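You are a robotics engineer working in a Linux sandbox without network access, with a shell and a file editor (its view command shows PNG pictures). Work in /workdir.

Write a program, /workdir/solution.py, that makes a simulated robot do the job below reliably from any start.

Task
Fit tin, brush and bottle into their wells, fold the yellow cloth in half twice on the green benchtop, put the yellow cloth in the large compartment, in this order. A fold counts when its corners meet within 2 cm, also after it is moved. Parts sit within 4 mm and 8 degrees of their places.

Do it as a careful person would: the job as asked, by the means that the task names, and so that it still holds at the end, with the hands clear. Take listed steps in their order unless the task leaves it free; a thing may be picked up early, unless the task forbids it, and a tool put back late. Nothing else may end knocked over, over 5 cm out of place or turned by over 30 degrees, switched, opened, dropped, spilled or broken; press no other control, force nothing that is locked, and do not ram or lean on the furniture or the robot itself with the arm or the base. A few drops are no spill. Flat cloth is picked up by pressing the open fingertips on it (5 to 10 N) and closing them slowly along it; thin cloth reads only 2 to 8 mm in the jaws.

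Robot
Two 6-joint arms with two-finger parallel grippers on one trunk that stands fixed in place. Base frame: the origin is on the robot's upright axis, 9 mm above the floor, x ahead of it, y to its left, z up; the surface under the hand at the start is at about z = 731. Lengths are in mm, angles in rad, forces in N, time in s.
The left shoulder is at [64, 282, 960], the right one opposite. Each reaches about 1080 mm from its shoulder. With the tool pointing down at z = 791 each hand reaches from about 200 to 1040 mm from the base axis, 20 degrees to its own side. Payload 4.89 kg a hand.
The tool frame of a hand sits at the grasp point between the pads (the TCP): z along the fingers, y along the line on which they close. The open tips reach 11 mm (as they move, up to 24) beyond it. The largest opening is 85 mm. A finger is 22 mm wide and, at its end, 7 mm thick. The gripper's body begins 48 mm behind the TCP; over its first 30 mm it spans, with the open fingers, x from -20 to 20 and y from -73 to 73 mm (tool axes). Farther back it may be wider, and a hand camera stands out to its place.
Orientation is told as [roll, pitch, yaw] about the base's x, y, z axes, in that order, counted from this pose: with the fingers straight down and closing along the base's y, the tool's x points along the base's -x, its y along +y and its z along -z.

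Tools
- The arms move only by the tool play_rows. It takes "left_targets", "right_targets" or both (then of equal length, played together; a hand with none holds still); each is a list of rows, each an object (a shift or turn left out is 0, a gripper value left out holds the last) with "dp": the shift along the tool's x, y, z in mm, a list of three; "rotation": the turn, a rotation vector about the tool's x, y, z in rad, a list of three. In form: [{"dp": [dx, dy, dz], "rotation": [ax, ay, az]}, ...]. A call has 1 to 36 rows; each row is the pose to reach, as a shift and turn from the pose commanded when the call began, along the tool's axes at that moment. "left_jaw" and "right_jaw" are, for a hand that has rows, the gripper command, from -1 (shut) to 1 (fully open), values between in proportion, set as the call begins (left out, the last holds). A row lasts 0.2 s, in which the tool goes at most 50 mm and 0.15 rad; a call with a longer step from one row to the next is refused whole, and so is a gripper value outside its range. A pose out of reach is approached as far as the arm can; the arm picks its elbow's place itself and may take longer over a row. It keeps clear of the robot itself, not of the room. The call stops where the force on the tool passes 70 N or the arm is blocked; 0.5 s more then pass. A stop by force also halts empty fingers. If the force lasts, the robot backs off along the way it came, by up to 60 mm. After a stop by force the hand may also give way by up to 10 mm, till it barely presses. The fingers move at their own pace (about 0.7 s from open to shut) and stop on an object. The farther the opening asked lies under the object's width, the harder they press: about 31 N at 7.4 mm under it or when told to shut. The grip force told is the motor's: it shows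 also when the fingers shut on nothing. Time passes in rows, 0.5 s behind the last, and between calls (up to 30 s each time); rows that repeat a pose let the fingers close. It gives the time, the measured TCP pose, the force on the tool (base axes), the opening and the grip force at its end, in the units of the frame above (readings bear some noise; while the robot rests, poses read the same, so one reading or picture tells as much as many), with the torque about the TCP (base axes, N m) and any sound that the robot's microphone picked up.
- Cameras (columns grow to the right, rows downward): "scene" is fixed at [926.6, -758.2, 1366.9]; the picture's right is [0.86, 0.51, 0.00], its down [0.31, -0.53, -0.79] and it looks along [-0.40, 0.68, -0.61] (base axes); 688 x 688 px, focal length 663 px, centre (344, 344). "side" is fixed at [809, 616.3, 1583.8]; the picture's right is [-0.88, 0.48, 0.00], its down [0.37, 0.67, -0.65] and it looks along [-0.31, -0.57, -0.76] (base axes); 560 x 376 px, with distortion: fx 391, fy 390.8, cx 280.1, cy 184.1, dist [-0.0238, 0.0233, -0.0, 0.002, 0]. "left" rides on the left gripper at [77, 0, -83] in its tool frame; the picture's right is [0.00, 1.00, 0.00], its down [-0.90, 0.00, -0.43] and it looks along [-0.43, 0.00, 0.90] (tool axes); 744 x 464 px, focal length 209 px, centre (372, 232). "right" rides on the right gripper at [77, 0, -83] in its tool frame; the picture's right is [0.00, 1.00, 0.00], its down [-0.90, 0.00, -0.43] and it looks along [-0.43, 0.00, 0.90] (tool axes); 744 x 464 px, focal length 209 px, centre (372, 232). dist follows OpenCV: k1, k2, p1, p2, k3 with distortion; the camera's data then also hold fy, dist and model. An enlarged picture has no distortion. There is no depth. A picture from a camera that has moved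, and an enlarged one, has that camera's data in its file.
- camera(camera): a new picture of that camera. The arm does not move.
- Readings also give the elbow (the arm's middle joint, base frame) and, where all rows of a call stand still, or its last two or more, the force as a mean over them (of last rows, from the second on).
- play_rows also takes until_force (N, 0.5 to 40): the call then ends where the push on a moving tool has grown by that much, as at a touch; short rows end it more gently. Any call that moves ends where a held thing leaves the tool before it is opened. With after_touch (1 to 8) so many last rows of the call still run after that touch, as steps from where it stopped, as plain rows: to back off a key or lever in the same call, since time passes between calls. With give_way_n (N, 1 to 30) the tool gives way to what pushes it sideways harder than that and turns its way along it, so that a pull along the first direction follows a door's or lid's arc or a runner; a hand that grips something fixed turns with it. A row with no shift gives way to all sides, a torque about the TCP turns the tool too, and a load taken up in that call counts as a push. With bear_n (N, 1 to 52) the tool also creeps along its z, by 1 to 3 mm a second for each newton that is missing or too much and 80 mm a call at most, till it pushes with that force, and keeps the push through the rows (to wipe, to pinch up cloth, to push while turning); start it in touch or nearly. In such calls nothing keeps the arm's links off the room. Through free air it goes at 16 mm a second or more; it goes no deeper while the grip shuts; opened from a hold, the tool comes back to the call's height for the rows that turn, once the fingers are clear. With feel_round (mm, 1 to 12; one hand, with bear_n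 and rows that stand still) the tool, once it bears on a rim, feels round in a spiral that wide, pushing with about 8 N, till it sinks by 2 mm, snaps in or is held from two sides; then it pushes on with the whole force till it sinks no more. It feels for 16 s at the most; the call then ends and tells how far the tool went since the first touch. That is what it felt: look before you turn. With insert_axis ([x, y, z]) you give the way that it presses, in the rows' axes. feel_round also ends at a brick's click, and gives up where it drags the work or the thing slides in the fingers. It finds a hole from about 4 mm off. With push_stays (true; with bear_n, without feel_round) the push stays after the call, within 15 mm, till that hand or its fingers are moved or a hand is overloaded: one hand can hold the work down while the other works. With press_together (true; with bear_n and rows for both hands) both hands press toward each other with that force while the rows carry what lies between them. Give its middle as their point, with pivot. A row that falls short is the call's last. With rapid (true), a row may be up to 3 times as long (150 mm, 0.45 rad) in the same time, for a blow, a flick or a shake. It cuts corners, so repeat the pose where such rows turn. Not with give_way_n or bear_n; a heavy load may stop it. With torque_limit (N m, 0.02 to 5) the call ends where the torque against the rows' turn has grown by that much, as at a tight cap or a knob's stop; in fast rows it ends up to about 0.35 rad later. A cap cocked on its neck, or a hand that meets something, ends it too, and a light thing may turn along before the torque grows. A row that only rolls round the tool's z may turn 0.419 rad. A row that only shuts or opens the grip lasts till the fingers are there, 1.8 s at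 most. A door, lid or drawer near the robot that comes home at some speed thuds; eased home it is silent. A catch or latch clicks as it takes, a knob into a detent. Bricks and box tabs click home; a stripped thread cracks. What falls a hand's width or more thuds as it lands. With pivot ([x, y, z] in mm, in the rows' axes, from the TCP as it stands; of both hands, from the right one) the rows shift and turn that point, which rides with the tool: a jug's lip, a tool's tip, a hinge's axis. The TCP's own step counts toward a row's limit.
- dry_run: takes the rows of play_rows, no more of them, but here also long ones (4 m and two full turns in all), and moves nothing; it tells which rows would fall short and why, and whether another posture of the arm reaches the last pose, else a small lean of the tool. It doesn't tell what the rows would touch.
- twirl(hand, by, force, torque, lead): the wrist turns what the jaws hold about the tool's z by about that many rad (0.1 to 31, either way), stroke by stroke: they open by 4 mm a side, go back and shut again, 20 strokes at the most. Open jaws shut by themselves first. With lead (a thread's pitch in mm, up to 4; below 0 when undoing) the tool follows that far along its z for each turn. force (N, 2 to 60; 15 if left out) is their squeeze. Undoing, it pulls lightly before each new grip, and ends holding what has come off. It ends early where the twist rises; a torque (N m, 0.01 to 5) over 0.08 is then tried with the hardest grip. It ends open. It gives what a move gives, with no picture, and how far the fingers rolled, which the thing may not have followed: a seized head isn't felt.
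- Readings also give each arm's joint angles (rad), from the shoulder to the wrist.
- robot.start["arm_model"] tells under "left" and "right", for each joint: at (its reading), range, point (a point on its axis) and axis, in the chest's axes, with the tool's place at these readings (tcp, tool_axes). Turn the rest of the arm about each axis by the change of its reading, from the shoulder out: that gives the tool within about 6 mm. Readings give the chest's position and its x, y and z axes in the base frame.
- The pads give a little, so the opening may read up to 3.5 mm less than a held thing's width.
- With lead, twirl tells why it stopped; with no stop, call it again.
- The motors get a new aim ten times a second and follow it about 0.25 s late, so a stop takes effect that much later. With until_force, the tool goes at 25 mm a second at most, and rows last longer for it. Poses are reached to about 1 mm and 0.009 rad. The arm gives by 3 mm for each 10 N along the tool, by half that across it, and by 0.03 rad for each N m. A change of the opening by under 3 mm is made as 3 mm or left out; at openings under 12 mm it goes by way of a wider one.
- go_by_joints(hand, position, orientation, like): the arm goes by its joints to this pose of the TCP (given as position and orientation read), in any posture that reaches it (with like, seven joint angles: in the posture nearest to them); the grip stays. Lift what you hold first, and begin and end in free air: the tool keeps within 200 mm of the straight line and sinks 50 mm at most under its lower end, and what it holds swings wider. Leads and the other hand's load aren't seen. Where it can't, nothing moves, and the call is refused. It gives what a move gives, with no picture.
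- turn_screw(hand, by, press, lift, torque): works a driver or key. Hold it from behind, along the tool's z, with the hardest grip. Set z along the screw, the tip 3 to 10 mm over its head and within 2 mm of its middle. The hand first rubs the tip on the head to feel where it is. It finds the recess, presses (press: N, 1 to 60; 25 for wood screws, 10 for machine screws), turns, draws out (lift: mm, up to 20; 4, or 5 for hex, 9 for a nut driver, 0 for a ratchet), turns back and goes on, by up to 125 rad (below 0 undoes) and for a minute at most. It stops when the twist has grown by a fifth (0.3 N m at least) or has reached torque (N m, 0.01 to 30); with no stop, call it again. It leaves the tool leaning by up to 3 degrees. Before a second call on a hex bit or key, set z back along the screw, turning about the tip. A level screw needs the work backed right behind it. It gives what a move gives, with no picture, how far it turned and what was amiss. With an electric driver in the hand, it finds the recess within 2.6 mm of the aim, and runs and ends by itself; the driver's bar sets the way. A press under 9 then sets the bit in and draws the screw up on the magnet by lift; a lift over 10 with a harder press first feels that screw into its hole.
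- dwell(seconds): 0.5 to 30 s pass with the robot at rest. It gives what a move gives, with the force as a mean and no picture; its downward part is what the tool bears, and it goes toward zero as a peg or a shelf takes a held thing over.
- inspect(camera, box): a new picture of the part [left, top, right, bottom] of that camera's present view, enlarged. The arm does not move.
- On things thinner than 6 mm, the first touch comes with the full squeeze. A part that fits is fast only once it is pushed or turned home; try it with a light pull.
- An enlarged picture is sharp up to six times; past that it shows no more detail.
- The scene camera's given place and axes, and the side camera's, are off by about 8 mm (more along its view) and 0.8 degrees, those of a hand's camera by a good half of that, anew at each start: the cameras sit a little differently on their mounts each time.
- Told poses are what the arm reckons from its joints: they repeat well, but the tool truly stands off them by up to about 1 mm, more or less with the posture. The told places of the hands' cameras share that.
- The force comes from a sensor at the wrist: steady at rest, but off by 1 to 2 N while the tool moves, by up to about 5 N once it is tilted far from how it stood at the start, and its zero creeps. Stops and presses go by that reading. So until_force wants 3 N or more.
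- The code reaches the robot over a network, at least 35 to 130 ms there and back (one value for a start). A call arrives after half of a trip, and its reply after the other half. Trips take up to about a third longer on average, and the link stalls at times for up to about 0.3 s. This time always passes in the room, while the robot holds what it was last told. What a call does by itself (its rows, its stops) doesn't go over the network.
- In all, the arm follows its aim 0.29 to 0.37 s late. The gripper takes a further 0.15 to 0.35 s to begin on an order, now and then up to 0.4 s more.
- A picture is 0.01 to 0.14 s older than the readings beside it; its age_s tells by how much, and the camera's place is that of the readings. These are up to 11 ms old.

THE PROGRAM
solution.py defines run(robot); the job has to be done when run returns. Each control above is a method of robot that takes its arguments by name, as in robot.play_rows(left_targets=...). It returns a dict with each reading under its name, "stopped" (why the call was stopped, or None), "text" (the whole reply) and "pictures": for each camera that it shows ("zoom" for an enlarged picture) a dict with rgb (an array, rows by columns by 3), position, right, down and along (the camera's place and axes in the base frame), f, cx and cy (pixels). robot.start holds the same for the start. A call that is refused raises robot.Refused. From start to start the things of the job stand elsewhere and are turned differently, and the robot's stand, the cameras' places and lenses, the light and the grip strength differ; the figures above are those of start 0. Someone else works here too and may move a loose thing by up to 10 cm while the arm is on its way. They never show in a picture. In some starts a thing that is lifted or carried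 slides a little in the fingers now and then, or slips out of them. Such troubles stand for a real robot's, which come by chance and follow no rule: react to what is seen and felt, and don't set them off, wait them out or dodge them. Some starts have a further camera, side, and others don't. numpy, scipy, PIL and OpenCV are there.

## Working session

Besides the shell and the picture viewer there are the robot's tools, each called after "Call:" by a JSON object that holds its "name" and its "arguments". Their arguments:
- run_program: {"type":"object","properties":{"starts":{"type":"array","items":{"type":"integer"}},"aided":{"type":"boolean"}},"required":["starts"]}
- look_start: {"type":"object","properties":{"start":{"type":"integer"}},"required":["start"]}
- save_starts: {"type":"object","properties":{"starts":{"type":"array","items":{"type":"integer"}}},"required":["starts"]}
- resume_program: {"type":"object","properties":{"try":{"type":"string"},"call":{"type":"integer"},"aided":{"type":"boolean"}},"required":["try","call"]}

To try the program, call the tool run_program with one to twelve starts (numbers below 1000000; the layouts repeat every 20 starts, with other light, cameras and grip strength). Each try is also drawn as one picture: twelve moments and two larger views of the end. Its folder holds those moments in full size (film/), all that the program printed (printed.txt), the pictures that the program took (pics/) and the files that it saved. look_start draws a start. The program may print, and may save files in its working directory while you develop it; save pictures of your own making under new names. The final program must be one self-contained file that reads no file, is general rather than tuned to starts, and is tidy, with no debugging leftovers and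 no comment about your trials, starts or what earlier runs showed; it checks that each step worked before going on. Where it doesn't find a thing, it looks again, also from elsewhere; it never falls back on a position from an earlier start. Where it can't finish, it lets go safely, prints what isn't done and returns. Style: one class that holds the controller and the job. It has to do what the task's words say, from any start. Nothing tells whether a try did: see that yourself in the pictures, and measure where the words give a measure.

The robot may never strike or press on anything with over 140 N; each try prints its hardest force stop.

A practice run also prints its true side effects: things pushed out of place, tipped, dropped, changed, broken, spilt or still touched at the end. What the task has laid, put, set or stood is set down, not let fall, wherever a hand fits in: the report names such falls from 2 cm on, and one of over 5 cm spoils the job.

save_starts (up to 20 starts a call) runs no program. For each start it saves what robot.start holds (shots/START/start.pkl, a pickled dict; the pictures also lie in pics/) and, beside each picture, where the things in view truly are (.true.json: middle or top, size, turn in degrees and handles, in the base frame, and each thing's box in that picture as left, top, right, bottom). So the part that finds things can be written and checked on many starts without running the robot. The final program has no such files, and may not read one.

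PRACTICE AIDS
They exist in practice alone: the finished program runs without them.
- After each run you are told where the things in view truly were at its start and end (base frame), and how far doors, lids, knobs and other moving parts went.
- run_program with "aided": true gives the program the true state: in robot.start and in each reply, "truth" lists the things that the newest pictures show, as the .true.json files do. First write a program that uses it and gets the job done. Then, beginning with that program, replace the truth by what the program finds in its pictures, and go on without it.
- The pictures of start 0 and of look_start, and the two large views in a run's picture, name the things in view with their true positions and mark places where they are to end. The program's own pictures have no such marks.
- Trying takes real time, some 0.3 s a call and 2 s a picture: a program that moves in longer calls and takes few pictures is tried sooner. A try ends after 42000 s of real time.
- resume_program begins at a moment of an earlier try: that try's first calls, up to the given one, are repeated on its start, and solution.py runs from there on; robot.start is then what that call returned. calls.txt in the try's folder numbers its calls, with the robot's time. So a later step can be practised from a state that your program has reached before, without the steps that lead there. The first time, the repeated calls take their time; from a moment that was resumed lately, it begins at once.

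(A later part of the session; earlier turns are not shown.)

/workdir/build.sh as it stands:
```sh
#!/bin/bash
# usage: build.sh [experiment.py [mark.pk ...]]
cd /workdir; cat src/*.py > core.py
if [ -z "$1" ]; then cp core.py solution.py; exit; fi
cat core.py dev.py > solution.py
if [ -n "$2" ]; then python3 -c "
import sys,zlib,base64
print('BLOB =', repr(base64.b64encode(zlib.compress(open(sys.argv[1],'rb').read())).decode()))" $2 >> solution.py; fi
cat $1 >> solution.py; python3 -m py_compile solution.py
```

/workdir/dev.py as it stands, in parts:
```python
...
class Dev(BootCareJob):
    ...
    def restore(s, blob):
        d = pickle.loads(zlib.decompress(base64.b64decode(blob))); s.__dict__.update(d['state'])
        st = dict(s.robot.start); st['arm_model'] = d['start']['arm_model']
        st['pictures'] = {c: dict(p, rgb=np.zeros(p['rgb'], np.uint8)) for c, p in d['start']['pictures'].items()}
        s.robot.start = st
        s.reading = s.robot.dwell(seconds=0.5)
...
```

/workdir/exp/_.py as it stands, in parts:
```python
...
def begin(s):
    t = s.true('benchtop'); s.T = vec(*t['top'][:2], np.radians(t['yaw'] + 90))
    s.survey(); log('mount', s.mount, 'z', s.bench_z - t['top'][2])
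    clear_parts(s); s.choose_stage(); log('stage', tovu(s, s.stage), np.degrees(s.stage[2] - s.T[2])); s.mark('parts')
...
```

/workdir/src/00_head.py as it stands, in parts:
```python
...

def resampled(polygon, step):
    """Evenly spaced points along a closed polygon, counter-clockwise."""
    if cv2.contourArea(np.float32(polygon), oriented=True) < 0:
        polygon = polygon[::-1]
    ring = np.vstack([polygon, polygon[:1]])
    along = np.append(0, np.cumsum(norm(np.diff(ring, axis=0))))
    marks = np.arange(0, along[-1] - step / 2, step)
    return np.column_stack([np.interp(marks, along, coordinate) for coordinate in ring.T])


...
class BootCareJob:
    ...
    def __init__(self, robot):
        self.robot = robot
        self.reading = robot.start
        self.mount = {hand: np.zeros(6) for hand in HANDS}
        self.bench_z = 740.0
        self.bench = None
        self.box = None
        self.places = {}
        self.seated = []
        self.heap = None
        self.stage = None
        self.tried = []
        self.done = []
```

```bash
cd /workdir; cat src/50_spread.py; cat exp/s1.py; cat dev.py
```

```text
    # ------------------------------------------------------ spreading the cloth

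    def choose_stage(self):
        """The place for the spread cloth: on the bench, clear of the box and in reach of both hands."""
        corners = cv2.boxPoints(cv2.minAreaRect(np.float32(self.bench)))
        angle = wrap(bearing(max(corners[1] - corners[0], corners[2] - corners[1], key=norm)) - np.pi / 2, np.pi)
        half = CLOTH_SIDE / 2

        def merit(stage):
            square = placed(rectangle((half, half)), stage)
            on_bench = min(depth_inside(self.bench, corner) for corner in square)
            off_box = -max(depth_inside(square, point) for point in resampled(self.box_outline(), 20))
            reach = min(self.spare_reach(hand, self.tip_pose(placed((half, SIDE[hand] * 110), stage), 0, 0))
                        for hand in HANDS)
            return 3 * min(on_bench - 30, 0) + 2 * min(off_box - 100, 0) + min(reach, 60) - 0.02 * abs(stage[1])

        places = [vec(*turned((x, y), angle), angle) for x in range(400, 760, 10) for y in range(-200, 300, 20)]
        self.stage = max(places, key=merit)

    def spot_cloth(self, view, middle=(700, 0), half=(450, 900), cell=2.0):
        """The cloth's outline in a view."""
        colours, points = self.plan_view(view, middle, half, self.bench_z + 3, cell)
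        mask = self.cloth_mask(colours, points, 0.5) & ~self.region(placed(rectangle(INSERT_HALF), self.box), points)
        patches = self.blobs(ndimage.binary_opening(mask), points, least=5000)
        if not patches:
            return None
        return resampled(ndimage.gaussian_filter1d(resampled(patches[0], 1.0), 1.5, axis=0, mode="wrap"), 2.0)

    def see_cloth(self, expected):
        """The cloth's outline from above; `expected` holds points around which it should lie."""
        for _ in range(5):
            corners = cv2.boxPoints(cv2.minAreaRect(np.float32(expected)))
            short, long = sorted((corners[1] - corners[0], corners[2] - corners[1]), key=norm)
            middle, height = corners.mean(axis=0), np.clip(norm(short) + 170, 330, 500)
            period = np.pi if norm(long) > norm(short) + 60 else np.pi / 2
            poses = {hand: self.vantage(hand, middle, height, self.easy_yaw(hand, middle, bearing(short), period))
                     for hand in HANDS}
            hand = max(HANDS, key=lambda h: self.spare_reach(h, pose(middle, self.bench_z + 100)))
            self.travel(hand, poses[hand], OPEN, rest=2)
            view = self.look(hand)
            outline = self.spot_cloth(view)
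            if outline is None:
                expected = self.search("the cloth", self.spot_cloth)
                continue
            expected = outline
            if self.project(view, outline, self.bench_z)[:, 1].max() < view["centre"][1] + 4:
                middle, half = (outline.max(axis=0) + outline.min(axis=0)) / 2, np.ptp(outline, axis=0) / 2 + 25
                view = self.look(hand, outline + 30 * unit(outline - middle), self.bench_z)
                sharper = self.spot_cloth(view, middle, half, 1.0)
                return outline if sharper is None else sharper
        raise RuntimeError("the cloth could not be seen whole")

    @staticmethod
    def bends(outline, reach):
        """How far the outline turns left at each point, and its outward direction, over `reach` points."""
        ahead, behind = unit(np.roll(outline, -reach, axis=0) - outline), unit(outline - np.roll(outline, reach, axis=0))
        return wrap(bearing(ahead.T) - bearing(behind.T)), unit(turned(ahead + behind, -np.pi / 2))

    def cloth_tips(self, outline):
        """The outline's points that could be corners: index and how much each looks like a true one."""
        fine, middle, wide = (self.bends(outline, reach)[0] for reach in (5, 12, 22))
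        sharpness = fine + middle
        peaks = (sharpness == ndimage.maximum_filter1d(sharpness, 25, mode="wrap")) & (middle > 0.6)
        likeness = -abs(middle - 1.6) - 0.6 * abs(wide - 1.6) - 1.5 * np.maximum(1.3 - fine, 0)
        return [(index, likeness[index]) for index in np.flatnonzero(peaks)]

    def hold_pairs(self, outline):
        """Pairs of outline points to lift the cloth by, those first that look like the ends of one hem."""
        tips, pairs, count = self.cloth_tips(outline), [], len(outline)
        notches = np.maximum(-self.bends(outline, 6)[0] - 0.15, 0) / 6
        for first, first_likeness in tips:
            for second, second_likeness in tips:
                between = np.arange(first, first + (second - first) % count) % count
                length = 2.0 * len(between)
                hem = -min(abs(length - CLOTH_SIDE + 15) / (130 if length < CLOTH_SIDE else 40), 1.5) - notches[between].sum()
                if norm(outline[first] - outline[second]) > 140:
                    pairs.append((first_likeness + second_likeness + max(hem, -2), first, second))
        return [pair[1:] for pair in sorted(pairs, reverse=True)]

    def pinch_pose(self, hand, point, outward, inset, away_from=None):
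        """The pose whose jaws close across the cloth's rim at a point, or None if it is out of reach."""
        xy, across = point - inset * outward, turned(outward, np.pi / 2)
        yaw = self.easy_yaw(hand, xy, bearing(across))
        if away_from is not None and norm(away_from - xy) < 230 and heading(yaw) @ unit(away_from - xy) < -0.2:
            yaw = self.easy_yaw(hand, xy, yaw + np.pi, 2 * np.pi)
        q = self.reaching(hand, xy, 0, yaw, across=across)
        return q if self.spare_reach(hand, q) > 10 and abs(q[3] - yaw) < 0.01 else None

    def approaches(self, grips):
        return {hand: self.way_to(hand, drawn_back(q, 100)) + [drawn_back(q, 35)] for hand, q in grips.items()}

    def pinch(self, grips, gap):
        """Presses the open fingertips on the cloth and shuts them. Gives the hands that hold it."""
        if len(grips) == 1:
            self.withdraw(OTHER[next(iter(grips))])
        self.move(self.approaches(grips), jaws=dict.fromkeys(grips, gap))
        self.move({hand: drawn_back(q, 6) for hand, q in grips.items()}, step=5, until_force=5)
        self.grip(dict.fromkeys(grips, gap), rows=6, bear_n=7)
        self.grip(dict.fromkeys(grips, 0), rows=7, bear_n=7)
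        return [hand for hand in grips if self.has_cloth(hand)]

    def has_cloth(self, hand):
        return 1.0 < self.opening(hand) < 30

    def release(self, hands, gap=60):
        self.grip(dict.fromkeys(hands, gap))
        self.move({hand: at_height(self.where(hand), max(self.where(hand)[2], self.bench_z + 120)) for hand in hands},
                  step=20)

    def trail(self, hand, start, end, height):
        """Draws the cloth in one hand from over start down to end, and lets go."""
        yaw = self.where(hand)[3]
        self.move({hand: [self.reaching(hand, self.fingertips(hand)[:2], height, yaw),
                          self.reaching(hand, start, height, yaw), self.reaching(hand, end, 14, yaw)]}, step=25)
        self.release([hand])

    def holding_apart(self, ahead, width, height, yaws):
        """Both hands side by side over the stage."""
        return {hand: self.reaching(hand, placed((ahead, SIDE[hand] * width / 2), self.stage), height, yaws[hand])
                for hand in HANDS}

    def lay_out(self, outwards):
        """Lifts the cloth in both hands, draws it taut, and lays it on the stage. Tells whether both kept hold."""
        half, start = CLOTH_SIDE / 2, {hand: self.fingertips(hand)[:2] for hand in HANDS}
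        width, yaws = max(norm(start["left"] - start["right"]) - 10, 150), {}
        swing = self.stage[2] + np.pi / 2 - bearing(start["left"] - start["right"])
        for hand in HANDS:
            turns = [wrap(self.stage[2] + SIDE[hand] * way - bearing(outwards[hand]) - swing) for way in (0.8, 2.35)]
            yaws[hand] = self.where(hand)[3] + wrap(swing) + min(turns, key=abs)
        lifted = {hand: self.reaching(hand, start[hand], 130, self.where(hand)[3]) for hand in HANDS}
        hung = self.holding_apart(half + 15, width, 335, yaws)
        if self.move({hand: [lifted[hand], hung[hand]] for hand in HANDS}, step=25, rest=2):
            self.move(self.holding_apart(half + 15, 1.4 * CLOTH_SIDE, 335, yaws), step=5, until_force=3.5)
        if not all(map(self.has_cloth, HANDS)):
            return False
        width = norm(self.fingertips("left") - self.fingertips("right")) - 8
        stops = [self.holding_apart(ahead, width, height, yaws)
                 for ahead, height in ((half + 15, 300), (half - 40, 225), (55 - half, 35), (30 - half, 9))]
        if not self.move({hand: [stop[hand] for stop in stops] for hand in HANDS}, step=25):
            return False
        self.release(HANDS)
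        return True

    def lift_and_lay(self, outline):
        """One attempt at spreading. Gives points around which the cloth lies afterwards."""
        outward, pairs = self.bends(outline, 14)[1], self.hold_pairs(outline)
        stage = placed(rectangle((CLOTH_SIDE / 2, CLOTH_SIDE / 2)), self.stage)
        for hand in HANDS:
            self.withdraw(hand)
        for pair in pairs[:1] if norm(outline.mean(axis=0) - self.stage[:2]) > 140 else pairs[:6]:
            for order in (sorted(pair, key=lambda i: -outline[i, 1]), sorted(pair, key=lambda i: outline[i, 1])):
                chosen = dict(zip(HANDS, order))
                if unit(outline[order[0]] - outline[order[1]]) @ heading(self.stage[2] + np.pi / 2) < -0.35:
                    continue
                grips = {hand: self.pinch_pose(hand, outline[i], outward[i], 18, outline[chosen[OTHER[hand]]])
                         for hand, i in chosen.items()}
                if any(q is None for q in grips.values()) or not self.can_move(self.approaches(grips)):
                    continue
                self.chosen = chosen
                if len(self.pinch(grips, 50)) < 2:
                    self.release(HANDS)
                    return outline
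                if not self.lay_out({hand: outward[i] for hand, i in chosen.items()}):
                    holding = [hand for hand in HANDS if self.has_cloth(hand)][:1]
                    self.release([hand for hand in HANDS if hand not in holding])
                    for hand in holding:
                        self.withdraw(OTHER[hand])
                        self.trail(hand, placed((0, -SIDE[hand] * 120), self.stage),
                                   placed((0, SIDE[hand] * 200), self.stage), 330)
                return stage
        return self.fetch(outline, pairs[0] if pairs else range(0, len(outline), 10))

    def fetch(self, outline, choices):
        """Drags the cloth onto the stage by the chosen point that leads the way."""
        outward, middle = self.bends(outline, 14)[1], outline.mean(axis=0)
        way = unit(self.stage[:2] - middle)
        for index in sorted(choices, key=lambda i: -outline[i] @ way) + list(np.argsort(-outline @ way)[::8]):
            for hand in sorted(HANDS, key=lambda h: norm(self.arm_base(h) - outline[index])):
                grip = self.pinch_pose(hand, outline[index], outward[index], 18)
                if grip is not None:
                    self.chosen = {hand: index}
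                    end = self.stage[:2] + 130 * way
                    if self.pinch({hand: grip}, 50):
                        self.trail(hand, end - 30 * way, end, 25)
                        return outline + 0.6 * (end - outline[index])
                    self.release([hand])
                    return outline
        raise RuntimeError("the cloth lies out of reach")

    def cloth_corners(self, outline):
        """The corners of the quadrilateral whose sides fit the outline, and how far the outline
        strays from it at the most."""
        corners = np.float64(cv2.boxPoints(cv2.minAreaRect(np.float32(outline))))
        corners = corners[np.argsort(bearing((corners - corners.mean(axis=0)).T))]
        for _ in range(2):
            normals, offsets = [], []
            for start, end in zip(corners, np.roll(corners, -1, axis=0)):
                along, across = turned(outline - start, -bearing(end - start)).T
                on_side = (abs(along / norm(end - start) - 0.5) < 0.42) & (abs(across) < 45)
                if on_side.sum() < 10:
                    return corners, np.inf
                dx, dy, x, y = cv2.fitLine(np.float32(outline[on_side]), cv2.DIST_HUBER, 0, 0.01, 0.01)[:, 0]
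                normals.append((-dy, dx))
                offsets.append(dx * y - dy * x)
            corners = np.array([np.linalg.lstsq([normals[i - 1], normals[i]], [offsets[i - 1], offsets[i]], rcond=None)[0]
                                for i in range(4)])
        strays = [abs(depth_inside(corners, point)) for point in outline]
        return corners, max(strays + [abs(depth_inside(outline, corner)) for corner in corners])

    def spread(self, expected):
        """Works the cloth until it lies flat on the stage. Gives its corners."""
        for _ in range(14):
            outline = self.see_cloth(expected)
            corners, stray = self.cloth_corners(outline)
            if stray < 14 and abs(norm(corners - np.roll(corners, 1, axis=0)) - CLOTH_SIDE).max() < 14:
                return corners
            expected = self.lift_and_lay(outline)
        raise RuntimeError("the cloth would not lie flat")

def clog(name):
    f = getattr(Dev, name)
    def g(s, *a, **k):
        if name == 'pinch':
            c = own(s); log('   targets', {h: (int(norm(c[:, :2] - s.last[i]).argmin()), int(norm(c[:, :2] - s.last[i]).min())) for h, i in s.chosen.items()}, 'lean', [round(norm(q[4:]), 2) for q in a[0].values()])
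        r = f(s, *a, **k)
        if name == 'see_cloth':
            s.last = r; s.k = getattr(s, 'k', 0) + 1; pickle.dump(dict(outline=r, own=own(s), z=s.bench_z, view=s.robot.n, stage=s.stage, open=s.true('cloth')['lies_open']), open(f'o{s.k:02d}.pk', 'wb'))
            cs, stray = s.cloth_corners(r); log('   quad', norm(cs - np.roll(cs, 1, 0)).round(), 'stray %.0f' % stray, 'area %.2f' % (cv2.contourArea(np.float32(r)) / 305 ** 2), 'view', s.robot.n)
        if name in ('see_cloth', 'pinch'): say(s, name)
        else: log('  ', name, r if name == 'lay_out' else '', round(norm(s.fingertips('left') - s.fingertips('right'))))
        return r
    setattr(Dev, name, g)
for n in ('see_cloth', 'pinch', 'lay_out', 'trail'): clog(n)
trace('calibrate')
def begin(s):
    t = s.true('benchtop'); s.T = vec(*t['top'][:2], np.radians(t['yaw'] + 90))
    s.survey(); log('mount', s.mount, 'z', s.bench_z - t['top'][2])
    clear_parts(s); s.choose_stage(); log('stage', tovu(s, s.stage), np.degrees(s.stage[2] - s.T[2])); s.mark('parts')
@guarded
def run(s):
    begin(s)
    n = [0]; f = s.lift_and_lay
    def limited(o):
        n[0] += 1
        if n[0] > 6: raise RuntimeError('enough')
        return f(o)
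    s.lift_and_lay = limited
    try: s.spread(s.heap)
    finally: del s.lift_and_lay
    s.mark('flat')


# ---------------- development harness (not part of the final program)
import pickle, time, traceback, functools, base64, zlib
np.set_printoptions(precision=2, suppress=True, linewidth=220)
_LOG = open('log.txt', 'w')
def log(*a):
    _LOG.write(' '.join(str(x) for x in a) + '\n'); _LOG.flush()
def brief(x):
    if isinstance(x, dict) and 'image' in x: return f"<view {x.get('n')}>"
    if isinstance(x, dict): return '{' + ', '.join(f'{k}:{brief(v)}' for k, v in x.items()) + '}'
    if isinstance(x, np.ndarray): return str(x).replace('\n', '') if x.size <= 16 else f'<{x.shape}>'
    if isinstance(x, (tuple, list)): return '(' + ', '.join(brief(v) for v in x[:8]) + ')'
    if isinstance(x, (float, np.floating)): return '%.2f' % x
    if callable(x): return 'fn'
    return str(x)
class Spy:
    def __init__(s, robot):
        s.robot = robot; s.start = robot.start; s.Refused = robot.Refused; s.n = 0; s.truth = {}; s.pic = None; s.note(robot.start)
    def note(s, r):
        for x in r.get('truth') or []: s.truth[x['name']] = x
        if r.get('pictures'): s.pic = list(r['pictures'].values())[0]
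    def __getattr__(s, name):
        def call(**kw):
            r = getattr(s.robot, name)(**kw); s.n += 1; s.note(r)
            if r.get('stopped') and 'as much as was asked' not in r['stopped']: log('   STOP', s.n, r['stopped'])
            extra = [l for l in r['text'].split('\n') if 'sound' in l or 'heard' in l or 'short' in l or 'felt' in l]
            if extra: log('   TEXT', s.n, extra)
            return r
        return call
class Dev(BootCareJob):
    depth = 0
    def __init__(s, robot):
        super().__init__(Spy(robot))
    def state(s): return {k: v for k, v in s.__dict__.items() if k not in ('robot', 'reading', 'depth')}
    def mark(s, tag):
        pickle.dump(dict(state=s.state(), call=s.robot.n, start={k: ({c: {a: (b if a != 'rgb' else b.shape) for a, b in p.items()} for c, p in v.items()} if k == 'pictures' else v) for k, v in s.robot.start.items() if k in ('arm_model', 'pictures')}), open(f'mark_{tag}.pk', 'wb')); log('MARK', tag, 'call', s.robot.n)
    def restore(s, blob):
        d = pickle.loads(zlib.decompress(base64.b64decode(blob))); s.__dict__.update(d['state'])
        st = dict(s.robot.start); st['arm_model'] = d['start']['arm_model']
        st['pictures'] = {c: dict(p, rgb=np.zeros(p['rgb'], np.uint8)) for c, p in d['start']['pictures'].items()}
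        s.robot.start = st
        s.reading = s.robot.dwell(seconds=0.5)
    def look(s, hand, *a, **k):
        v = super().look(hand, *a, **k); v['n'] = s.robot.n
        cv2.imwrite(f'v{s.robot.n:03d}.png', s.robot.pic['rgb'][:, :, ::-1])
        pickle.dump(dict(view={k: x for k, x in v.items() if k != 'image'}, truth=dict(s.robot.truth), state=s.state(), where={h: s.where(h) for h in HANDS}, width={h: s.opening(h) for h in HANDS}), open(f'v{s.robot.n:03d}.pkl', 'wb'))
        return v
    def true(s, key):
        for n, t in s.robot.truth.items():
            if key in n: return t
    def tell(s, key):
        t = s.true(key)
        return '' if not t else str({k: t[k] for k in ('centre', 'yaw', 'tilt', 'own_corners', 'lies_open', 'top_z', 'top') if k in t}).replace('.0', '').replace("'", '')
def trace(*names):
    for name in names:
        def make(name, f):
            @functools.wraps(f)
            def g(s, *a, **k):
                s.depth += 1
                try: r = f(s, *a, **k)
                finally: s.depth -= 1
                key = next((x for x in a if isinstance(x, str) and x in PARTS), None)
                log(' ' * s.depth + f"[{s.robot.n} {s.reading['time']:.0f}s] {name}({', '.join(brief(x) for x in a)}) -> {brief(r)}", s.tell(key) if key else '')
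                return r
            return g
        setattr(Dev, name, make(name, getattr(Dev, name)))
def guarded(f):
    def run(robot):
        s = Dev(robot); t = time.time()
        try: f(s)
        except Exception: log(traceback.format_exc()); print(traceback.format_exc()[-400:])
        log('END', s.reading['time'], 'real', time.time() - t, 'cpu', time.process_time())
    return run
def cheat(s):
    t = s.true('benchtop'); s.bench_z = t['top'][2]; a = np.radians(t['yaw'] + 90)
    s.bench = placed(rectangle((345, 610)), vec(*t['top'][:2], a))
    s.box = vec(*(vec(*s.true('care box')['centre'][:2]) + 103 * heading(a)), a)
    s.T = vec(*t['top'][:2], a)
def tplace(s, name):
    t = s.true(name); return vec(*t['centre'][:2], np.radians(t['yaw']))
```

```bash
cd /workdir; cat exp/cl.py; cat util.py mont.py; ls runs | tail -30; ls runs/014_start0
```

```text
def quick_parts(s):
    for name in PARTS:
        part = PARTS[name]
        for _ in range(5):
            p = tplace(s, name); w = s.well(name); t = s.true(name)
            if norm((p - w)[:2]) < 4 or t['tilt'] > 10 or t['foot_top_z'][0] > s.bench_z + 2: break
            for n in PARTS:
                if n not in s.seated: s.places[n] = tplace(s, n)
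            h = s.hand_for(p)
            g = pose(p, s.bench_z + part['tips'] + tip_length(part['width']), s.grasp_yaw(h, name, p))
            s.travel(h, at_height(g, g[2] + 65), part['width'] + 16)
            if norm((tplace(s, name) - p)[:2]) > 3: continue
            s.move({h: g}, step=15); s.grip({h: 0})
            if h == 'left': s.hand_over(name)
            else: s.insert(name, vec(0, 0, 0))
        s.seated.append(name); log(name, s.tell(name), s.well(name))
def vu(s, v, u): return placed((v, u), s.T)
def tovu(s, p): return turned(np.asarray(p)[..., :2] - s.T[:2], -s.T[2])
def own(s): return np.array(s.true('cloth')['own_corners'])
def say(s, tag):
    c = own(s); t = s.true('cloth')
    log(f"[{s.robot.n} {s.reading['time']:.0f}s] {tag}:", ' '.join('(%d %d %d)' % (*tovu(s, p), p[2] - s.bench_z) for p in c), 'open', t.get('lies_open'), 'top', t['top_z'] - s.bench_z,
        '|', ' '.join('%s(%d %d %d) w%.1f F%s' % (h[0], *tovu(s, tip(s, h)), tip(s, h)[2] - s.bench_z, s.opening(h), np.round(s.reading[h + '_ft_force']).astype(int)) for h in HANDS))
def tip(s, h):
    q = s.where(h); return q[:3] + 23.8 * tool_axes(q)[:, 2]
def tips(s, xy, height, yaw, lean=(0, 0)):
    q = pose(xy, s.bench_z + height, yaw, lean); q[:3] -= 23.8 * tool_axes(q)[:, 2]; return q
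def reaching(s, h, xy, height, yaw, lean=(0, 0)):
    for k in np.arange(0, 0.9, 0.03):
        q = tips(s, xy, height, yaw, lean + k * unit(xy - s.arm_base(h)))
        if s.spare_reach(h, q) > 15: break
    return q
def up(q, d): return at_height(q, q[2] + d)
def pinch(s, grips, gap=40, force=7, steps=(0,), drop=100):
    s.move({h: s.way_to(h, up(q, drop)) for h, q in grips.items()}, jaws={h: gap for h in grips})
    for h, q in grips.items():
        s.move({h: up(q, 12)}, step=15 if drop < 60 else 5, **({} if drop < 60 else dict(until_force=4)))
    s.grip({h: gap for h in grips}, rows=6, bear_n=force)
    for w in steps: s.grip({h: w for h in grips}, rows=6 if len(steps) == 1 else 3, bear_n=force)
def snap(s, tag, cam='scene', half=330, at=None):
    if cam not in s.robot.start['pictures']: cam = 'scene'
    p = s.robot.start['pictures'][cam]
    c = vec(*s.true('cloth')['centre']) if at is None else at; d = c - p['position']; z = d @ p['along']
    x, y, r = p['cx'] + p['f'] * (d @ p['right']) / z, p['cy'] + p['f'] * (d @ p['down']) / z, p['f'] * half / z
    H, W = p['rgb'].shape[:2]
    box = [int(np.clip(x - r, 0, W - 40)), int(np.clip(y - r * .8, 0, H - 40)), int(np.clip(x + r, 40, W)), int(np.clip(y + r * .8, 40, H))]
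    cv2.imwrite(f'{tag}.png', s.robot.inspect(camera=cam, box=box)['pictures']['zoom']['rgb'][:, :, ::-1])
def overhead(s, xy, h='left', height=420, half=260):
    s.travel(h, s.vantage(h, xy, height, s.easy_yaw(h, xy, s.T[2])), OPEN, rest=1)
    return s.look(h, placed(rectangle((half * .8, half)), vec(*xy, s.T[2])), s.bench_z)
def clear_parts(s):
    spots = [vu(s, v, u) for v, u in ((-300, 570), (-200, 570), (-300, 470), (-100, 570), (0, 570), (100, 570))]
    for name in PARTS:
        part = PARTS[name]
        for _ in range(3):
            p = tplace(s, name); t = s.true(name)
            if tovu(s, p)[1] > 330: break
            for n in PARTS: s.places[n] = tplace(s, n)
            g = pose(p, s.bench_z + 4 + tip_length(part['width']), s.grasp_yaw('left', name, p))
            s.travel('left', at_height(g, g[2] + 75), part['width'] + 16)
            if norm((tplace(s, name) - p)[:2]) > 3: continue
            s.move({'left': g}, step=15); s.grip({'left': 0})
            spot = next(x for x in spots if min(norm(x - tplace(s, n)[:2]) for n in PARTS) > 85)
            e = pose(spot, g[2] + 20, s.arm_bearing('left', spot))
            s.move({'left': [up(g, 100), up(e, 80), e]}); s.grip({'left': 85}, rows=3); s.rise('left', 130)
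def one_drag(s, h, g, yaw, path):
    pinch(s, {h: reaching(s, h, g, 0, s.easy_yaw(h, g, yaw))}); say(s, 'pinched1')
    y = s.where(h)[3]
    s.move({h: [up(s.where(h), 40)] + [reaching(s, h, p[:2], p[2], y) for p in path]}, step=25); say(s, 'dragged')
def both(s, v, half, height, u0=30, turn=0.0):
    return {h: reaching(s, h, vu(s, v, u0 + SIDE[h] * half), height, s.T[2] + turn * SIDE[h]) for h in HANDS}
def tipshot(s, h, tag):
    cv2.imwrite(f'{tag}.png', s.robot.inspect(camera=h, box=[300, 215, 444, 305])['pictures']['zoom']['rgb'][:, :, ::-1])
def dry(s, goals):
    call = {}
    for h, q in goals.items():
        start = s.where(h); axes = tool_axes(start); way = np.vstack([start, q]); rows = []
        for a, b in zip(way, way[1:]): rows += [a + (b - a) * k for k in (0.5, 1)]
        call[h + '_targets'] = [dict(dp=(axes.T @ (p[:3] - start[:3])).tolist(), rotation=Rotation.from_matrix(axes.T @ tool_axes(p)).as_rotvec().tolist()) for p in rows]
    return s.robot.robot.dry_run(**call)['text']
def fold(s, pairs, od=15, oe=20, gap=40, apex=0.42, short=15, low=8, tilt=0.0, spread=(0, 0), tag='f', lean_end=0.0):
    c = own(s)[:, :2]; grips = {}; info = {}
    hands = list(pairs)
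    P = {h: pairs[h][0](c) for h in hands}; Q = {h: pairs[h][1](c) for h in hands}
    for h, sp in zip(hands, spread):
        o = hands[1 - hands.index(h)]
        d = unit(Q[h] - P[h]); e = unit(P[o] - P[h]); g = P[h] + od * d + oe * e
        n = turned(d, np.pi / 2); n = n * np.sign(n @ e)
        grips[h] = tips(s, g, 0, s.easy_yaw(h, g, bearing(n), 2 * np.pi), sp * n); info[h] = (d, n, sp * n)
    log(dry(s, {h: [up(q, 100), q] for h, q in grips.items()}))
    pinch(s, grips, gap=gap, drop=50); say(s, 'pinched')
    c = own(s)[:, :2]; path = {}
    for h in hands:
        d, n, lean = info[h]; start = tip(s, h)[:2]; end = pairs[h][1](c) + oe * n - short * d; L = norm(end - start)
        path[h] = [tips(s, start + (end - start) * k, z, grips[h][3], lean + k * lean_end * d) for k, z in ((0.03, 25), (0.3, apex * L * 0.85), (0.5, apex * L), (0.7, apex * L * 0.75), (0.9, 40))]
    s.move(path, step=20, rest=1); say(s, 'near')
    for h in hands: s.look(h)
    c = own(s)[:, :2]
    s.move({h: tips(s, pairs[h][1](c) + oe * info[h][1] - short * info[h][0], low, grips[h][3], info[h][2] + lean_end * info[h][0]) for h in hands}, step=10, rest=1); say(s, 'down')
    for h in hands: tipshot(s, h, f'{tag}_{h}_a')
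    s.grip({h: 40 for h in hands}); say(s, 'open')
    for h in hands: tipshot(s, h, f'{tag}_{h}_b')
    s.move({h: at_height(s.where(h), s.bench_z + 90) for h in hands}, step=10); say(s, 'up')
def packet(s):
    c = own(s); t = np.array(s.true('cloth')['corners'])
    D = norm(c[:, None] - c[None]); log('   own gaps', [round(D[i, j]) for i in range(4) for j in range(i)], 'outline', [tuple(tovu(s, p).round()) for p in t].__repr__().replace('np.float64', '').replace('.0', ''))
def fold_one(s, h, P, Q, od=15, gap=40, apex=0.42, short=18, low=10, tag='g', lean_end=0.0, force=7):
    d = unit(Q - P); g = P + od * d; yaw = s.easy_yaw(h, g, bearing(d) + np.pi / 2)
    c0 = own(s)[:, :2]; far = np.argsort(norm(c0 - Q))[:2]
    pinch(s, {h: tips(s, g, 0, yaw)}, gap=gap, drop=50, force=force); say(s, 'pinched'); tipshot(s, h, f'{tag}_0')
    start = tip(s, h)[:2]; end = Q + (own(s)[far, :2] - c0[far]).mean(0) - short * d; L = norm(end - start)
    path = [tips(s, start + (end - start) * k, z, yaw, k * lean_end * d) for k, z in ((0.03, 25), (0.3, apex * L * 0.85), (0.5, apex * L), (0.7, apex * L * 0.75), (0.9, 45))]
    s.move({h: path[:3]}, step=20, rest=1); say(s, 'apex'); snap(s, f'{tag}_1', half=200)
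    s.move({h: path[3:]}, step=20, rest=1); say(s, 'near'); s.look(h)
    end = Q + (own(s)[far, :2] - c0[far]).mean(0) - short * d
    s.move({h: tips(s, end, low, yaw, lean_end * d)}, step=10, rest=1); say(s, 'down'); snap(s, f'{tag}_2', half=150)
    s.grip({h: 60}); say(s, 'open')
    s.move({h: at_height(s.where(h), s.bench_z + 110)}, step=10); say(s, 'up'); packet(s); snap(s, f'{tag}_3', half=150)
def pat(s, h, xy, yaw, force=5):
    s.move({h: s.way_to(h, tips(s, xy, 35, yaw))}, jaws={h: 0}); s.touch_down(h, s.bench_z + 20, force, 5); s.grip({h: 0}, rows=3, bear_n=force); say(s, 'pressed')
    s.move({h: tips(s, xy, 60, yaw)}, step=15, rest=2); say(s, 'patted'); packet(s)
def stow(s, h, P, d, od=18, gap=50, tag='h', L=155):
    g = P + od * d; yaw = s.easy_yaw(h, g, bearing(d) + np.pi / 2)
    s.move({OTHER[h]: s.way_to(OTHER[h], s.rest_pose(OTHER[h]))})
    pinch(s, {h: tips(s, g, 0, yaw)}, gap=gap, drop=70); say(s, 'pinched'); tipshot(s, h, f'{tag}_0')
    mid = placed(COMPARTMENT_MIDDLE, s.box); D = heading(s.box[2] + wrap(bearing(d) - s.box[2] + np.pi / 4, 2 * np.pi) // (np.pi / 2) * (np.pi / 2)); y2 = yaw + wrap(bearing(D) - bearing(d))
    s.move({h: [tips(s, g + 15 * d, 40, yaw), tips(s, g + 90 * d, 140, yaw), tips(s, g + 110 * d, 215, yaw)]}, step=20, rest=1); say(s, 'hang'); packet(s); snap(s, f'{tag}_1', half=200)
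    s.move({h: tips(s, mid + 80 * D, 215, y2)}, step=25, rest=2); say(s, 'over'); packet(s)
    s.move({h: [tips(s, mid + x * D, z, y2) for x, z in ((80, 160), (55, 135), (-20, 65), (-55, 22))]}, step=15, rest=1); say(s, 'laid'); snap(s, f'{tag}_2', half=200)
    s.grip({h: 50}); s.move({h: at_height(s.where(h), s.bench_z + 130)}, step=15); say(s, 'up'); packet(s); snap(s, f'{tag}_3', half=200)
def fold2h(s, P, Q, track, od=12, oe=20, gap=40, apex=0.42, low=8, spread=0.0, tag='f', outward=True, bias=0):
    """P, Q: {hand: corner}; track: {hand: own corner index whose shift tells the target's shift}"""
    grips = {}; info = {}; c0 = own(s)[:, :2]
    for h in HANDS:
        d = unit(Q[h] - P[h]); e = unit(P[OTHER[h]] - P[h]); g = P[h] + od * d + oe * e
        n = turned(d, np.pi / 2); n = n * np.sign(n @ e); yaw = s.easy_yaw(h, g, bearing(n), 2 * np.pi if outward else np.pi)
        for k in np.arange(spread, 0.6, 0.03) if spread else np.arange(0, -0.6, -0.03):
            grips[h] = tips(s, g, 0, yaw, k * n)
            if s.spare_reach(h, grips[h]) > 12: break
        info[h] = (d, n, k * n)
    log(dry(s, {h: [up(q, 100), q] for h, q in grips.items()})[:300], [info[h][2] for h in HANDS])
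    pinch(s, grips, gap=gap, drop=50); say(s, 'pinched')
    for h in HANDS: tipshot(s, h, f'{tag}_{h}_0')
    path = {}; flap = {}
    T = lambda h: Q[h] + own(s)[track[h], :2] - c0[track[h]]
    for h in HANDS:
        d, n, lean = info[h]; start = tip(s, h)[:2]; flap[h] = norm(Q[h] - P[h]) - (T(h) - start) @ d
        end = T(h) + oe * n - flap[h] * d; L = norm(end - start)
        path[h] = [reaching(s, h, start + (end - start) * k, z, grips[h][3], lean) for k, z in ((0.03, 25), (0.3, apex * L * 0.85), (0.5, apex * L), (0.7, apex * L * 0.75), (0.9, 40))]
    log('flap', flap)
    s.move(path, step=20, rest=1); say(s, 'near')
    s.move({h: reaching(s, h, T(h) + oe * info[h][1] - (flap[h] + bias) * info[h][0], low, grips[h][3], info[h][2]) for h in HANDS}, step=10, rest=1); say(s, 'down')
    for h in HANDS: tipshot(s, h, f'{tag}_{h}_1')
    s.grip({h: 70 for h in HANDS}); say(s, 'open')
    for h in HANDS: tipshot(s, h, f'{tag}_{h}_2')
    s.move({h: at_height(s.where(h), s.bench_z + 90) for h in HANDS}, step=10); say(s, 'up'); packet(s)
def drag_in(s, P, d, od=14, gap=50, tag='h'):
    h = 'right'; g = P + od * d; yaw = s.easy_yaw(h, g, bearing(d) + np.pi / 2)
    s.move({OTHER[h]: s.way_to(OTHER[h], s.rest_pose(OTHER[h]))})
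    pinch(s, {h: tips(s, g, 0, yaw)}, gap=gap, drop=70); say(s, 'pinched'); tipshot(s, h, f'{tag}_0')
    mid = placed(COMPARTMENT_MIDDLE, s.box); D = heading(s.box[2] + np.pi / 2); y2 = yaw + wrap(bearing(D) - bearing(d))
    s.move({h: [tips(s, g - 10 * d, 25, yaw), tips(s, mid + 150 * D, 48, y2)]}, step=15, rest=1); say(s, 'at rim'); packet(s); snap(s, f'{tag}_1', half=200)
    s.move({h: [tips(s, mid + 40 * D, 48, y2), tips(s, mid - 10 * D, 30, y2)]}, step=15, rest=1); say(s, 'over'); packet(s); snap(s, f'{tag}_2', half=200)
    s.move({h: [tips(s, mid - 55 * D, 18, y2)]}, step=15, rest=1); say(s, 'laid'); packet(s)
    s.grip({h: 50}); s.move({h: at_height(s.where(h), s.bench_z + 130)}, step=15); say(s, 'up'); packet(s); snap(s, f'{tag}_3', half=200)
def quad(s):
    t = np.array(s.true('cloth')['corners'])[:, :2]; m = t.mean(0)
    return {('far' if p[0] > 0 else 'near') + ('L' if p[1] > 0 else 'R'): x for x, p in zip(t, turned(t - m, -s.T[2]))}
import pickle, numpy as np, cv2, json, glob
def load(s): return pickle.load(open(f'/workdir/shots/{s}/start.pkl','rb'))
def truth(s):
    T={}
    for f in glob.glob(f'/workdir/shots/{s}/pics/*.true.json'):
        for t in json.load(open(f))['things']: T[t['name']]=t
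    return T
def proj(p,P):
    d=np.asarray(P,float)-np.asarray(p['position'])
    z=d@np.asarray(p['along'])
    return np.stack([p['cx']+p['f']*(d@np.asarray(p['right']))/z,p['cy']+p['f']*(d@np.asarray(p['down']))/z],-1)
def grid(ims,cols):
    ims=list(ims)
    while len(ims)%cols: ims.append(ims[0]*0)
    return np.vstack([np.hstack(ims[i:i+cols]) for i in range(0,len(ims),cols)])
def rd(path):
    d=pickle.load(open(path+'.pkl','rb')); p=d['pic']; p['rgb']=cv2.imread(path+'.png')[:,:,::-1].copy(); return p,d
import sys, cv2, numpy as np, os
# usage: mont.py out cols width files...
out, cols, w = sys.argv[1], int(sys.argv[2]), int(sys.argv[3])
ims=[cv2.imread(f) for f in sys.argv[4:]]
h=max(int(i.shape[0]*w/i.shape[1]) for i in ims)
if os.environ.get('H'): h=int(os.environ['H'])
res=[]
for f,i in zip(sys.argv[4:],ims):
    k=min(w/i.shape[1],h/i.shape[0]); i=cv2.resize(i,None,fx=k,fy=k,interpolation=cv2.INTER_AREA)
    c=np.zeros((h,w,3),np.uint8); i=i[:h,:w]; c[:i.shape[0],:i.shape[1]]=i
    cv2.putText(c,'/'.join(f.split('/')[-2:])[:-4].replace('start','s'),(4,14),0,.45,(0,0,255),1); res.append(c)
while len(res)%cols: res.append(res[0]*0)
cv2.imwrite(out,np.vstack([np.hstack(res[i:i+cols]) for i in range(0,len(res),cols)]),[cv2.IMWRITE_JPEG_QUALITY,88])
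005_start0
005_start13
005_start17
005_start19
006_start1
006_start19
006_start2
006_start3
006_start4
006_start5
007_start12
007_start15
007_start19
007_start8
008_start12
008_start8
008_start9
009_start9
010_start9
011_start9
012_start9
013_start9
014_start0
014_start1
014_start2
014_start3
014_start4
014_start5
014_start6
014_start7
calls.txt
film
film.png
log.txt
mark_parts.pk
pics
printed.txt
solution.py
v002.pkl
v002.png
v003.pkl
v003.png
v009.pkl
v009.png
v011.pkl
v011.png
v013.pkl
v013.png
v015.pkl
v015.png
v017.pkl
v017.png
v020.pkl
v020.png
v022.pkl
v022.png
v024.pkl
v024.png
v026.pkl
v026.png
```

```bash
cd /workdir; python3 - <<'E'
import re,glob
for f in glob.glob('src/*.py'):
    t=open(f).read()
    for a in ('polygon','self.bench','expected','outline','outline[on_side]'):
        t=t.replace(f'np.float32({a})',f'contour({a})')
    open(f,'w').write(t)
f='src/00_head.py'; t=open(f).read()
t=t.replace('''def resampled(''','''def contour(points):
    return np.ascontiguousarray(points, np.float32)


def resampled(''')
t=t.replace("        self.tried = []\n","")
open(f,'w').write(t)
f='exp/s1.py'; t=open(f).read()
t=t.replace("    begin(s)\n    n","    s.restore(BLOB) if 'BLOB' in globals() else begin(s)\n    n")
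open(f,'w').write(t)
E
grep -n "contour(" src/*.py | head -20; cat exp/cl.py exp/s1.py > exp/_.py; ./build.sh exp/_.py runs/014_start0/mark_parts.pk; tail -5 runs/014_start0/calls.txt; cat runs/014_start0/log.txt | head -20
```

```text
src/00_head.py:100:def contour(points):
src/00_head.py:106:    if cv2.contourArea(contour(polygon), oriented=True) < 0:
src/00_head.py:116:    return cv2.pointPolygonTest(contour(polygon), (float(point[0]), float(point[1])), True)
src/50_spread.py:5:        corners = cv2.boxPoints(cv2.minAreaRect(contour(self.bench)))
src/50_spread.py:32:            corners = cv2.boxPoints(cv2.minAreaRect(contour(expected)))
src/50_spread.py:193:        corners = np.float64(cv2.boxPoints(cv2.minAreaRect(contour(outline))))
src/50_spread.py:202:                dx, dy, x, y = cv2.fitLine(contour(outline[on_side]), cv2.DIST_HUBER, 0, 0.01, 0.01)[:, 0]
36 86.3 s play_rows
37 88.8 s play_rows
38 92.5 s play_rows
39 94.6 s play_rows
40 95.9 s play_rows
[17 34s] calibrate(right) -> True 
[26 60s] calibrate(left) -> True 
mount {'left': array([ 5.5 , -0.31,  1.3 , -0.  , -0.  , -0.01]), 'right': array([ 5.07, -1.73, -5.04,  0.01,  0.01,  0.  ])} z 0.20000000000004547
stage [-163.79   39.22] -0.1493715723785915
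MARK parts call 40
Traceback (most recent call last):
  File "solution.py", line 1079, in run
    try: f(s)
         ~^^^
  File "solution.py", line 1286, in run
    try: s.spread(s.heap)
         ~~~~~~~~^^^^^^^^
  File "solution.py", line 992, in spread
    outline = self.see_cloth(expected)
  File "solution.py", line 1263, in g
    r = f(s, *a, **k)
  File "solution.py", line 811, in see_cloth
    corners = cv2.boxPoints(cv2.minAreaRect(np.float32(expected)))
                            ~~~~~~~~~~~~~~~^^^^^^^^^^^^^^^^^^^^^^
cv2.error: OpenCV(4.12.0) /io/opencv/modules/imgproc/src/convhull.cpp:143: error: (-215:Assertion failed) total >= 0 && (depth == CV_32F || depth == CV_32S) in function 'convexHull'
```

Call:
{"name": "resume_program", "arguments": {"try": "014_start0", "call": 40, "aided": true}}

```text
start 0: the program ran to its end; ended at 101 s after 3 calls; force stops 0; side effects: none; picture: runs/015_start0/film.png
truly, at the start (base frame, mm): red balm tin middle [557.0, 405.0, 743.0], turned 30.0 degrees; boot brush middle [581.0, 296.0, 745.0], turned 75.0 degrees; small oil bottle middle [532.0, 163.0, 764.0], turned -27.0 degrees; yellow cloth middle [764.0, 230.0, 752.0], its own corners [[713.0, 371.0, 736.0], [737.0, 219.0, 731.0], [889.0, 146.0, 731.0], [675.0, 188.0, 731.0]], 28% lying open; green benchtop top [816.0, -4.0, 731.0], turned -86.0 degrees; large compartment top [644.0, -351.0, 735.0], turned -86.0 degrees; black care box middle [684.0, -348.0, 746.0], turned -86.0 degrees
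truly, at the end (base frame, mm): red balm tin middle [557.0, 405.0, 743.0], turned 30.0 degrees; boot brush middle [476.0, 543.0, 745.0], turned 35.0 degrees; small oil bottle middle [576.0, 549.0, 764.0], turned 20.0 degrees; yellow cloth middle [764.0, 230.0, 752.0], its own corners [[713.0, 371.0, 736.0], [737.0, 219.0, 731.0], [889.0, 146.0, 731.0], [675.0, 188.0, 731.0]], 28% lying open; green benchtop top [816.0, -4.0, 731.0], turned -86.0 degrees; large compartment top [644.0, -351.0, 735.0], turned -86.0 degrees
s.where(h) for h in HANDS}, width={h: s.opening(h) for h in HANDS}), open(f'v{s.robot.n:03d}.pkl', 'wb'))
    ~~~~~~~~~~~^^^^^^^^^^^^^^^^^^^^^^^^^^^^^^^^^^^^^^^^^^^^^^^^^^^^^^^^^^^^^^^^^^^^^^^^^^^^^^^^^^^^^^^^^^^^^^^^^^^^^^^^^^^^^^^^^^^^^^^^^^^^^^^^^^^^^^^^^^^^^^^^^^^^^^^^^^^^^^^^^^^^^^^^^^^^^^^^^^^^^^^^^^^^^^^^^^^^^^^^^^^^^^^^^^^^^^^^
AttributeError: Can't get local object 'run.<locals>.limited'
```

```bash
cd /workdir; sed -i "s/if k not in ('robot', 'reading', 'depth')}/if k not in ('robot', 'reading', 'depth') and not callable(v)}/" dev.py; sed -i "s/print(traceback.format_exc()\[-400:\])/print(traceback.format_exc().strip().split('\\\\n')[-1][:200])/" dev.py; grep -n "print(trace" dev.py; cat exp/cl.py exp/s1.py > exp/_.py; ./build.sh exp/_.py runs/014_start0/mark_parts.pk
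```

```text
72:        except Exception: log(traceback.format_exc()); print(traceback.format_exc().strip().split('\n')[-1][:200])
```

Call:
{"name": "resume_program", "arguments": {"try": "014_start0", "call": 40, "aided": true}}

```text
start 0: the program ran to its end; ended at 361 s after 90 calls; force stops 0; side effects: none; picture: runs/016_start0/film.png
truly, at the start (base frame, mm): red balm tin middle [557.0, 405.0, 743.0], turned 30.0 degrees; boot brush middle [581.0, 296.0, 745.0], turned 75.0 degrees; small oil bottle middle [532.0, 163.0, 764.0], turned -27.0 degrees; yellow cloth middle [764.0, 230.0, 752.0], its own corners [[713.0, 371.0, 736.0], [737.0, 219.0, 731.0], [889.0, 146.0, 731.0], [675.0, 188.0, 731.0]], 28% lying open; green benchtop top [816.0, -4.0, 731.0], turned -86.0 degrees; large compartment top [644.0, -351.0, 735.0], turned -86.0 degrees; black care box middle [684.0, -348.0, 746.0], turned -86.0 degrees
truly, at the end (base frame, mm): red balm tin middle [557.0, 405.0, 743.0], turned 30.0 degrees; boot brush middle [476.0, 543.0, 745.0], turned 35.0 degrees; small oil bottle middle [576.0, 549.0, 764.0], turned 20.0 degrees; yellow cloth middle [654.0, 33.0, 732.0], its own corners [[513.0, -133.0, 744.0], [500.0, 160.0, 731.0], [794.0, 203.0, 731.0], [820.0, -107.0, 738.0]], 99% lying open; green benchtop top [816.0, -4.0, 731.0], turned -86.0 degrees; large compartment top [644.0, -351.0, 735.0], turned -86.0 degrees
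RuntimeError: enough
```

```bash
cd /workdir; cat runs/016_start0/log.txt | head -70; ls runs/016_start0 | tr '\n' ' '
```

```text
   quad [ 81. 103. 275. 222.] stray 44 area 0.27 view 4
[4 100s] see_cloth: (-76 381 4) (-63 227 0) (83 144 0) (-127 201 0) open 0.28 top 67.79999999999995 | l(33 202 221) w85.1 F[0 0 0] r(-461 -675 254) w84.8 F[0 0 0]
   targets {'left': (2, 99)} lean [np.float64(0.0)]
[9 121s] pinch: (-69 379 13) (-68 227 0) (71 113 0) (-127 182 0) open 0.28 top 61.799999999999955 | l(-11 105 1) w4.0 F[-2  1  8] r(-461 -674 254) w84.8 F[0 0 1]
   trail  669
   quad [750. 528. 348. 301.] stray 510 area 0.32 view 15
[15 132s] see_cloth: (-68 170 0) (-174 152 0) (-166 -97 0) (-325 58 0) open 0.36 top 32.799999999999955 | l(-115 154 229) w85.1 F[0 0 0] r(-460 -674 254) w84.8 F[0 0 0]
   targets {'left': (0, 54), 'right': (2, 3)} lean [np.float64(0.0), np.float64(0.0)]
[21 152s] pinch: (-66 186 10) (-181 155 8) (-160 -72 0) (-325 51 0) open 0.37 top 32.799999999999955 | l(-115 166 3) w3.2 F[ 0 -1  8] r(-171 -76 1) w2.9 F[-1  0  8]
   lay_out True 267
   quad [309. 149. 215.  98.] stray 37 area 0.29 view 30
[30 175s] see_cloth: (-231 194 16) (-332 128 0) (-284 -121 0) (-191 36 0) open 0.29 top 35.799999999999955 | l(-85 38 367) w85.1 F[ 0  0 -1] r(-460 -675 257) w59.9 F[0 0 0]
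   targets {'left': (3, 1), 'right': (2, 6)} lean [np.float64(0.0), np.float64(0.0)]
[36 196s] pinch: (-228 186 10) (-328 111 0) (-292 -102 0) (-210 31 0) open 0.27 top 31.799999999999955 | l(-210 31 0) w2.9 F[ 0 -1  8] r(-292 -101 3) w2.0 F[0 0 6]
   lay_out True 267
   quad [291. 243. 316. 264.] stray 22 area 0.83 view 45
[45 221s] see_cloth: (-35 203 1) (-55 -108 0) (-279 -108 2) (-278 181 1) open 0.81 top 25.799999999999955 | l(-86 39 368) w84.8 F[0 0 0] r(-460 -674 258) w60.5 F[0 0 0]
   targets {'left': (0, 2), 'right': (3, 26)} lean [np.float64(0.0), np.float64(0.0)]
[51 243s] pinch: (-57 193 19) (-44 -93 0) (-261 -85 3) (-277 193 0) open 0.79 top 20.799999999999955 | l(-51 187 1) w3.2 F[-4  0  7] r(-285 186 2) w2.3 F[ 3 -1  7]
   lay_out True 237
   quad [279. 303. 260. 311.] stray 9 area 0.89 view 60
[60 269s] see_cloth: (-312 169 11) (-1 163 0) (-12 -60 9) (-306 -64 1) open 0.84 top 16.799999999999955 | l(-86 40 368) w84.8 F[0 0 0] r(-460 -675 256) w59.9 F[0 0 0]
   targets {'left': (0, 0), 'right': (3, 28)} lean [np.float64(0.0), np.float64(0.0)]
[66 290s] pinch: (-297 155 26) (-19 173 0) (-24 -46 9) (-306 -70 21) open 0.82 top 27.799999999999955 | l(-297 156 0) w2.3 F[ 2 -4  7] r(-301 -78 2) w4.0 F[0 3 7]
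   lay_out True 236
   quad [280. 306. 259. 309.] stray 7 area 0.89 view 75
[75 313s] see_cloth: (-321 169 12) (-13 179 0) (-9 -43 9) (-312 -78 8) open 0.86 top 15.799999999999955 | l(-87 39 368) w85.1 F[0 1 0] r(-457 -675 255) w60.5 F[0 0 1]
   targets {'left': (1, 3), 'right': (0, 1)} lean [np.float64(0.0), np.float64(0.0)]
[81 335s] pinch: (-299 164 19) (-29 165 0) (0 -28 8) (-304 -68 8) open 0.84 top 19.799999999999955 | l(-28 163 0) w2.9 F[-4  0  7] r(-303 159 1) w5.2 F[ 5 -1  6]
   lay_out True 264
   quad [311. 310. 310. 313.] stray 22 area 1.03 view 90
[90 361s] see_cloth: (-311 -107 12) (-303 185 0) (-7 208 0) (-3 -103 6) open 0.99 top 12.799999999999955 | l(-85 37 367) w85.1 F[0 0 0] r(-459 -676 254) w59.9 F[0 0 1]
Traceback (most recent call last):
  File "solution.py", line 1082, in run
    try: f(s)
         ~^^^
  File "solution.py", line 1290, in run
    try: s.spread(s.heap)
         ~~~~~~~~^^^^^^^^
  File "solution.py", line 999, in spread
    expected = self.lift_and_lay(outline)
  File "solution.py", line 1287, in limited
    if n[0] > 6: raise RuntimeError('enough')
                 ^^^^^^^^^^^^^^^^^^^^^^^^^^^^
RuntimeError: enough

END 360.7 real 855.1967649459839 cpu 2.10296774
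calls.txt film film.png log.txt o01.pk o02.pk o03.pk o04.pk o05.pk o06.pk o07.pk pics printed.txt solution.py v003.pkl v003.png v004.pkl v004.png v014.pkl v014.png v015.pkl v015.png v029.pkl v029.png v030.pkl v030.png v044.pkl v044.png v045.pkl v045.png v059.pkl v059.png v060.pkl v060.png v074.pkl v074.png v075.pkl v075.png v089.pkl v089.png v090.pkl v090.png 
```

```bash
cd /workdir; R=runs/016_start0; H=300 python3 mont.py view/m.jpg 4 400 $R/v004.png $R/v015.png $R/v030.png $R/v045.png $R/v060.png $R/v075.png $R/v090.png $R/v089.png
```

```text
(no output)
```

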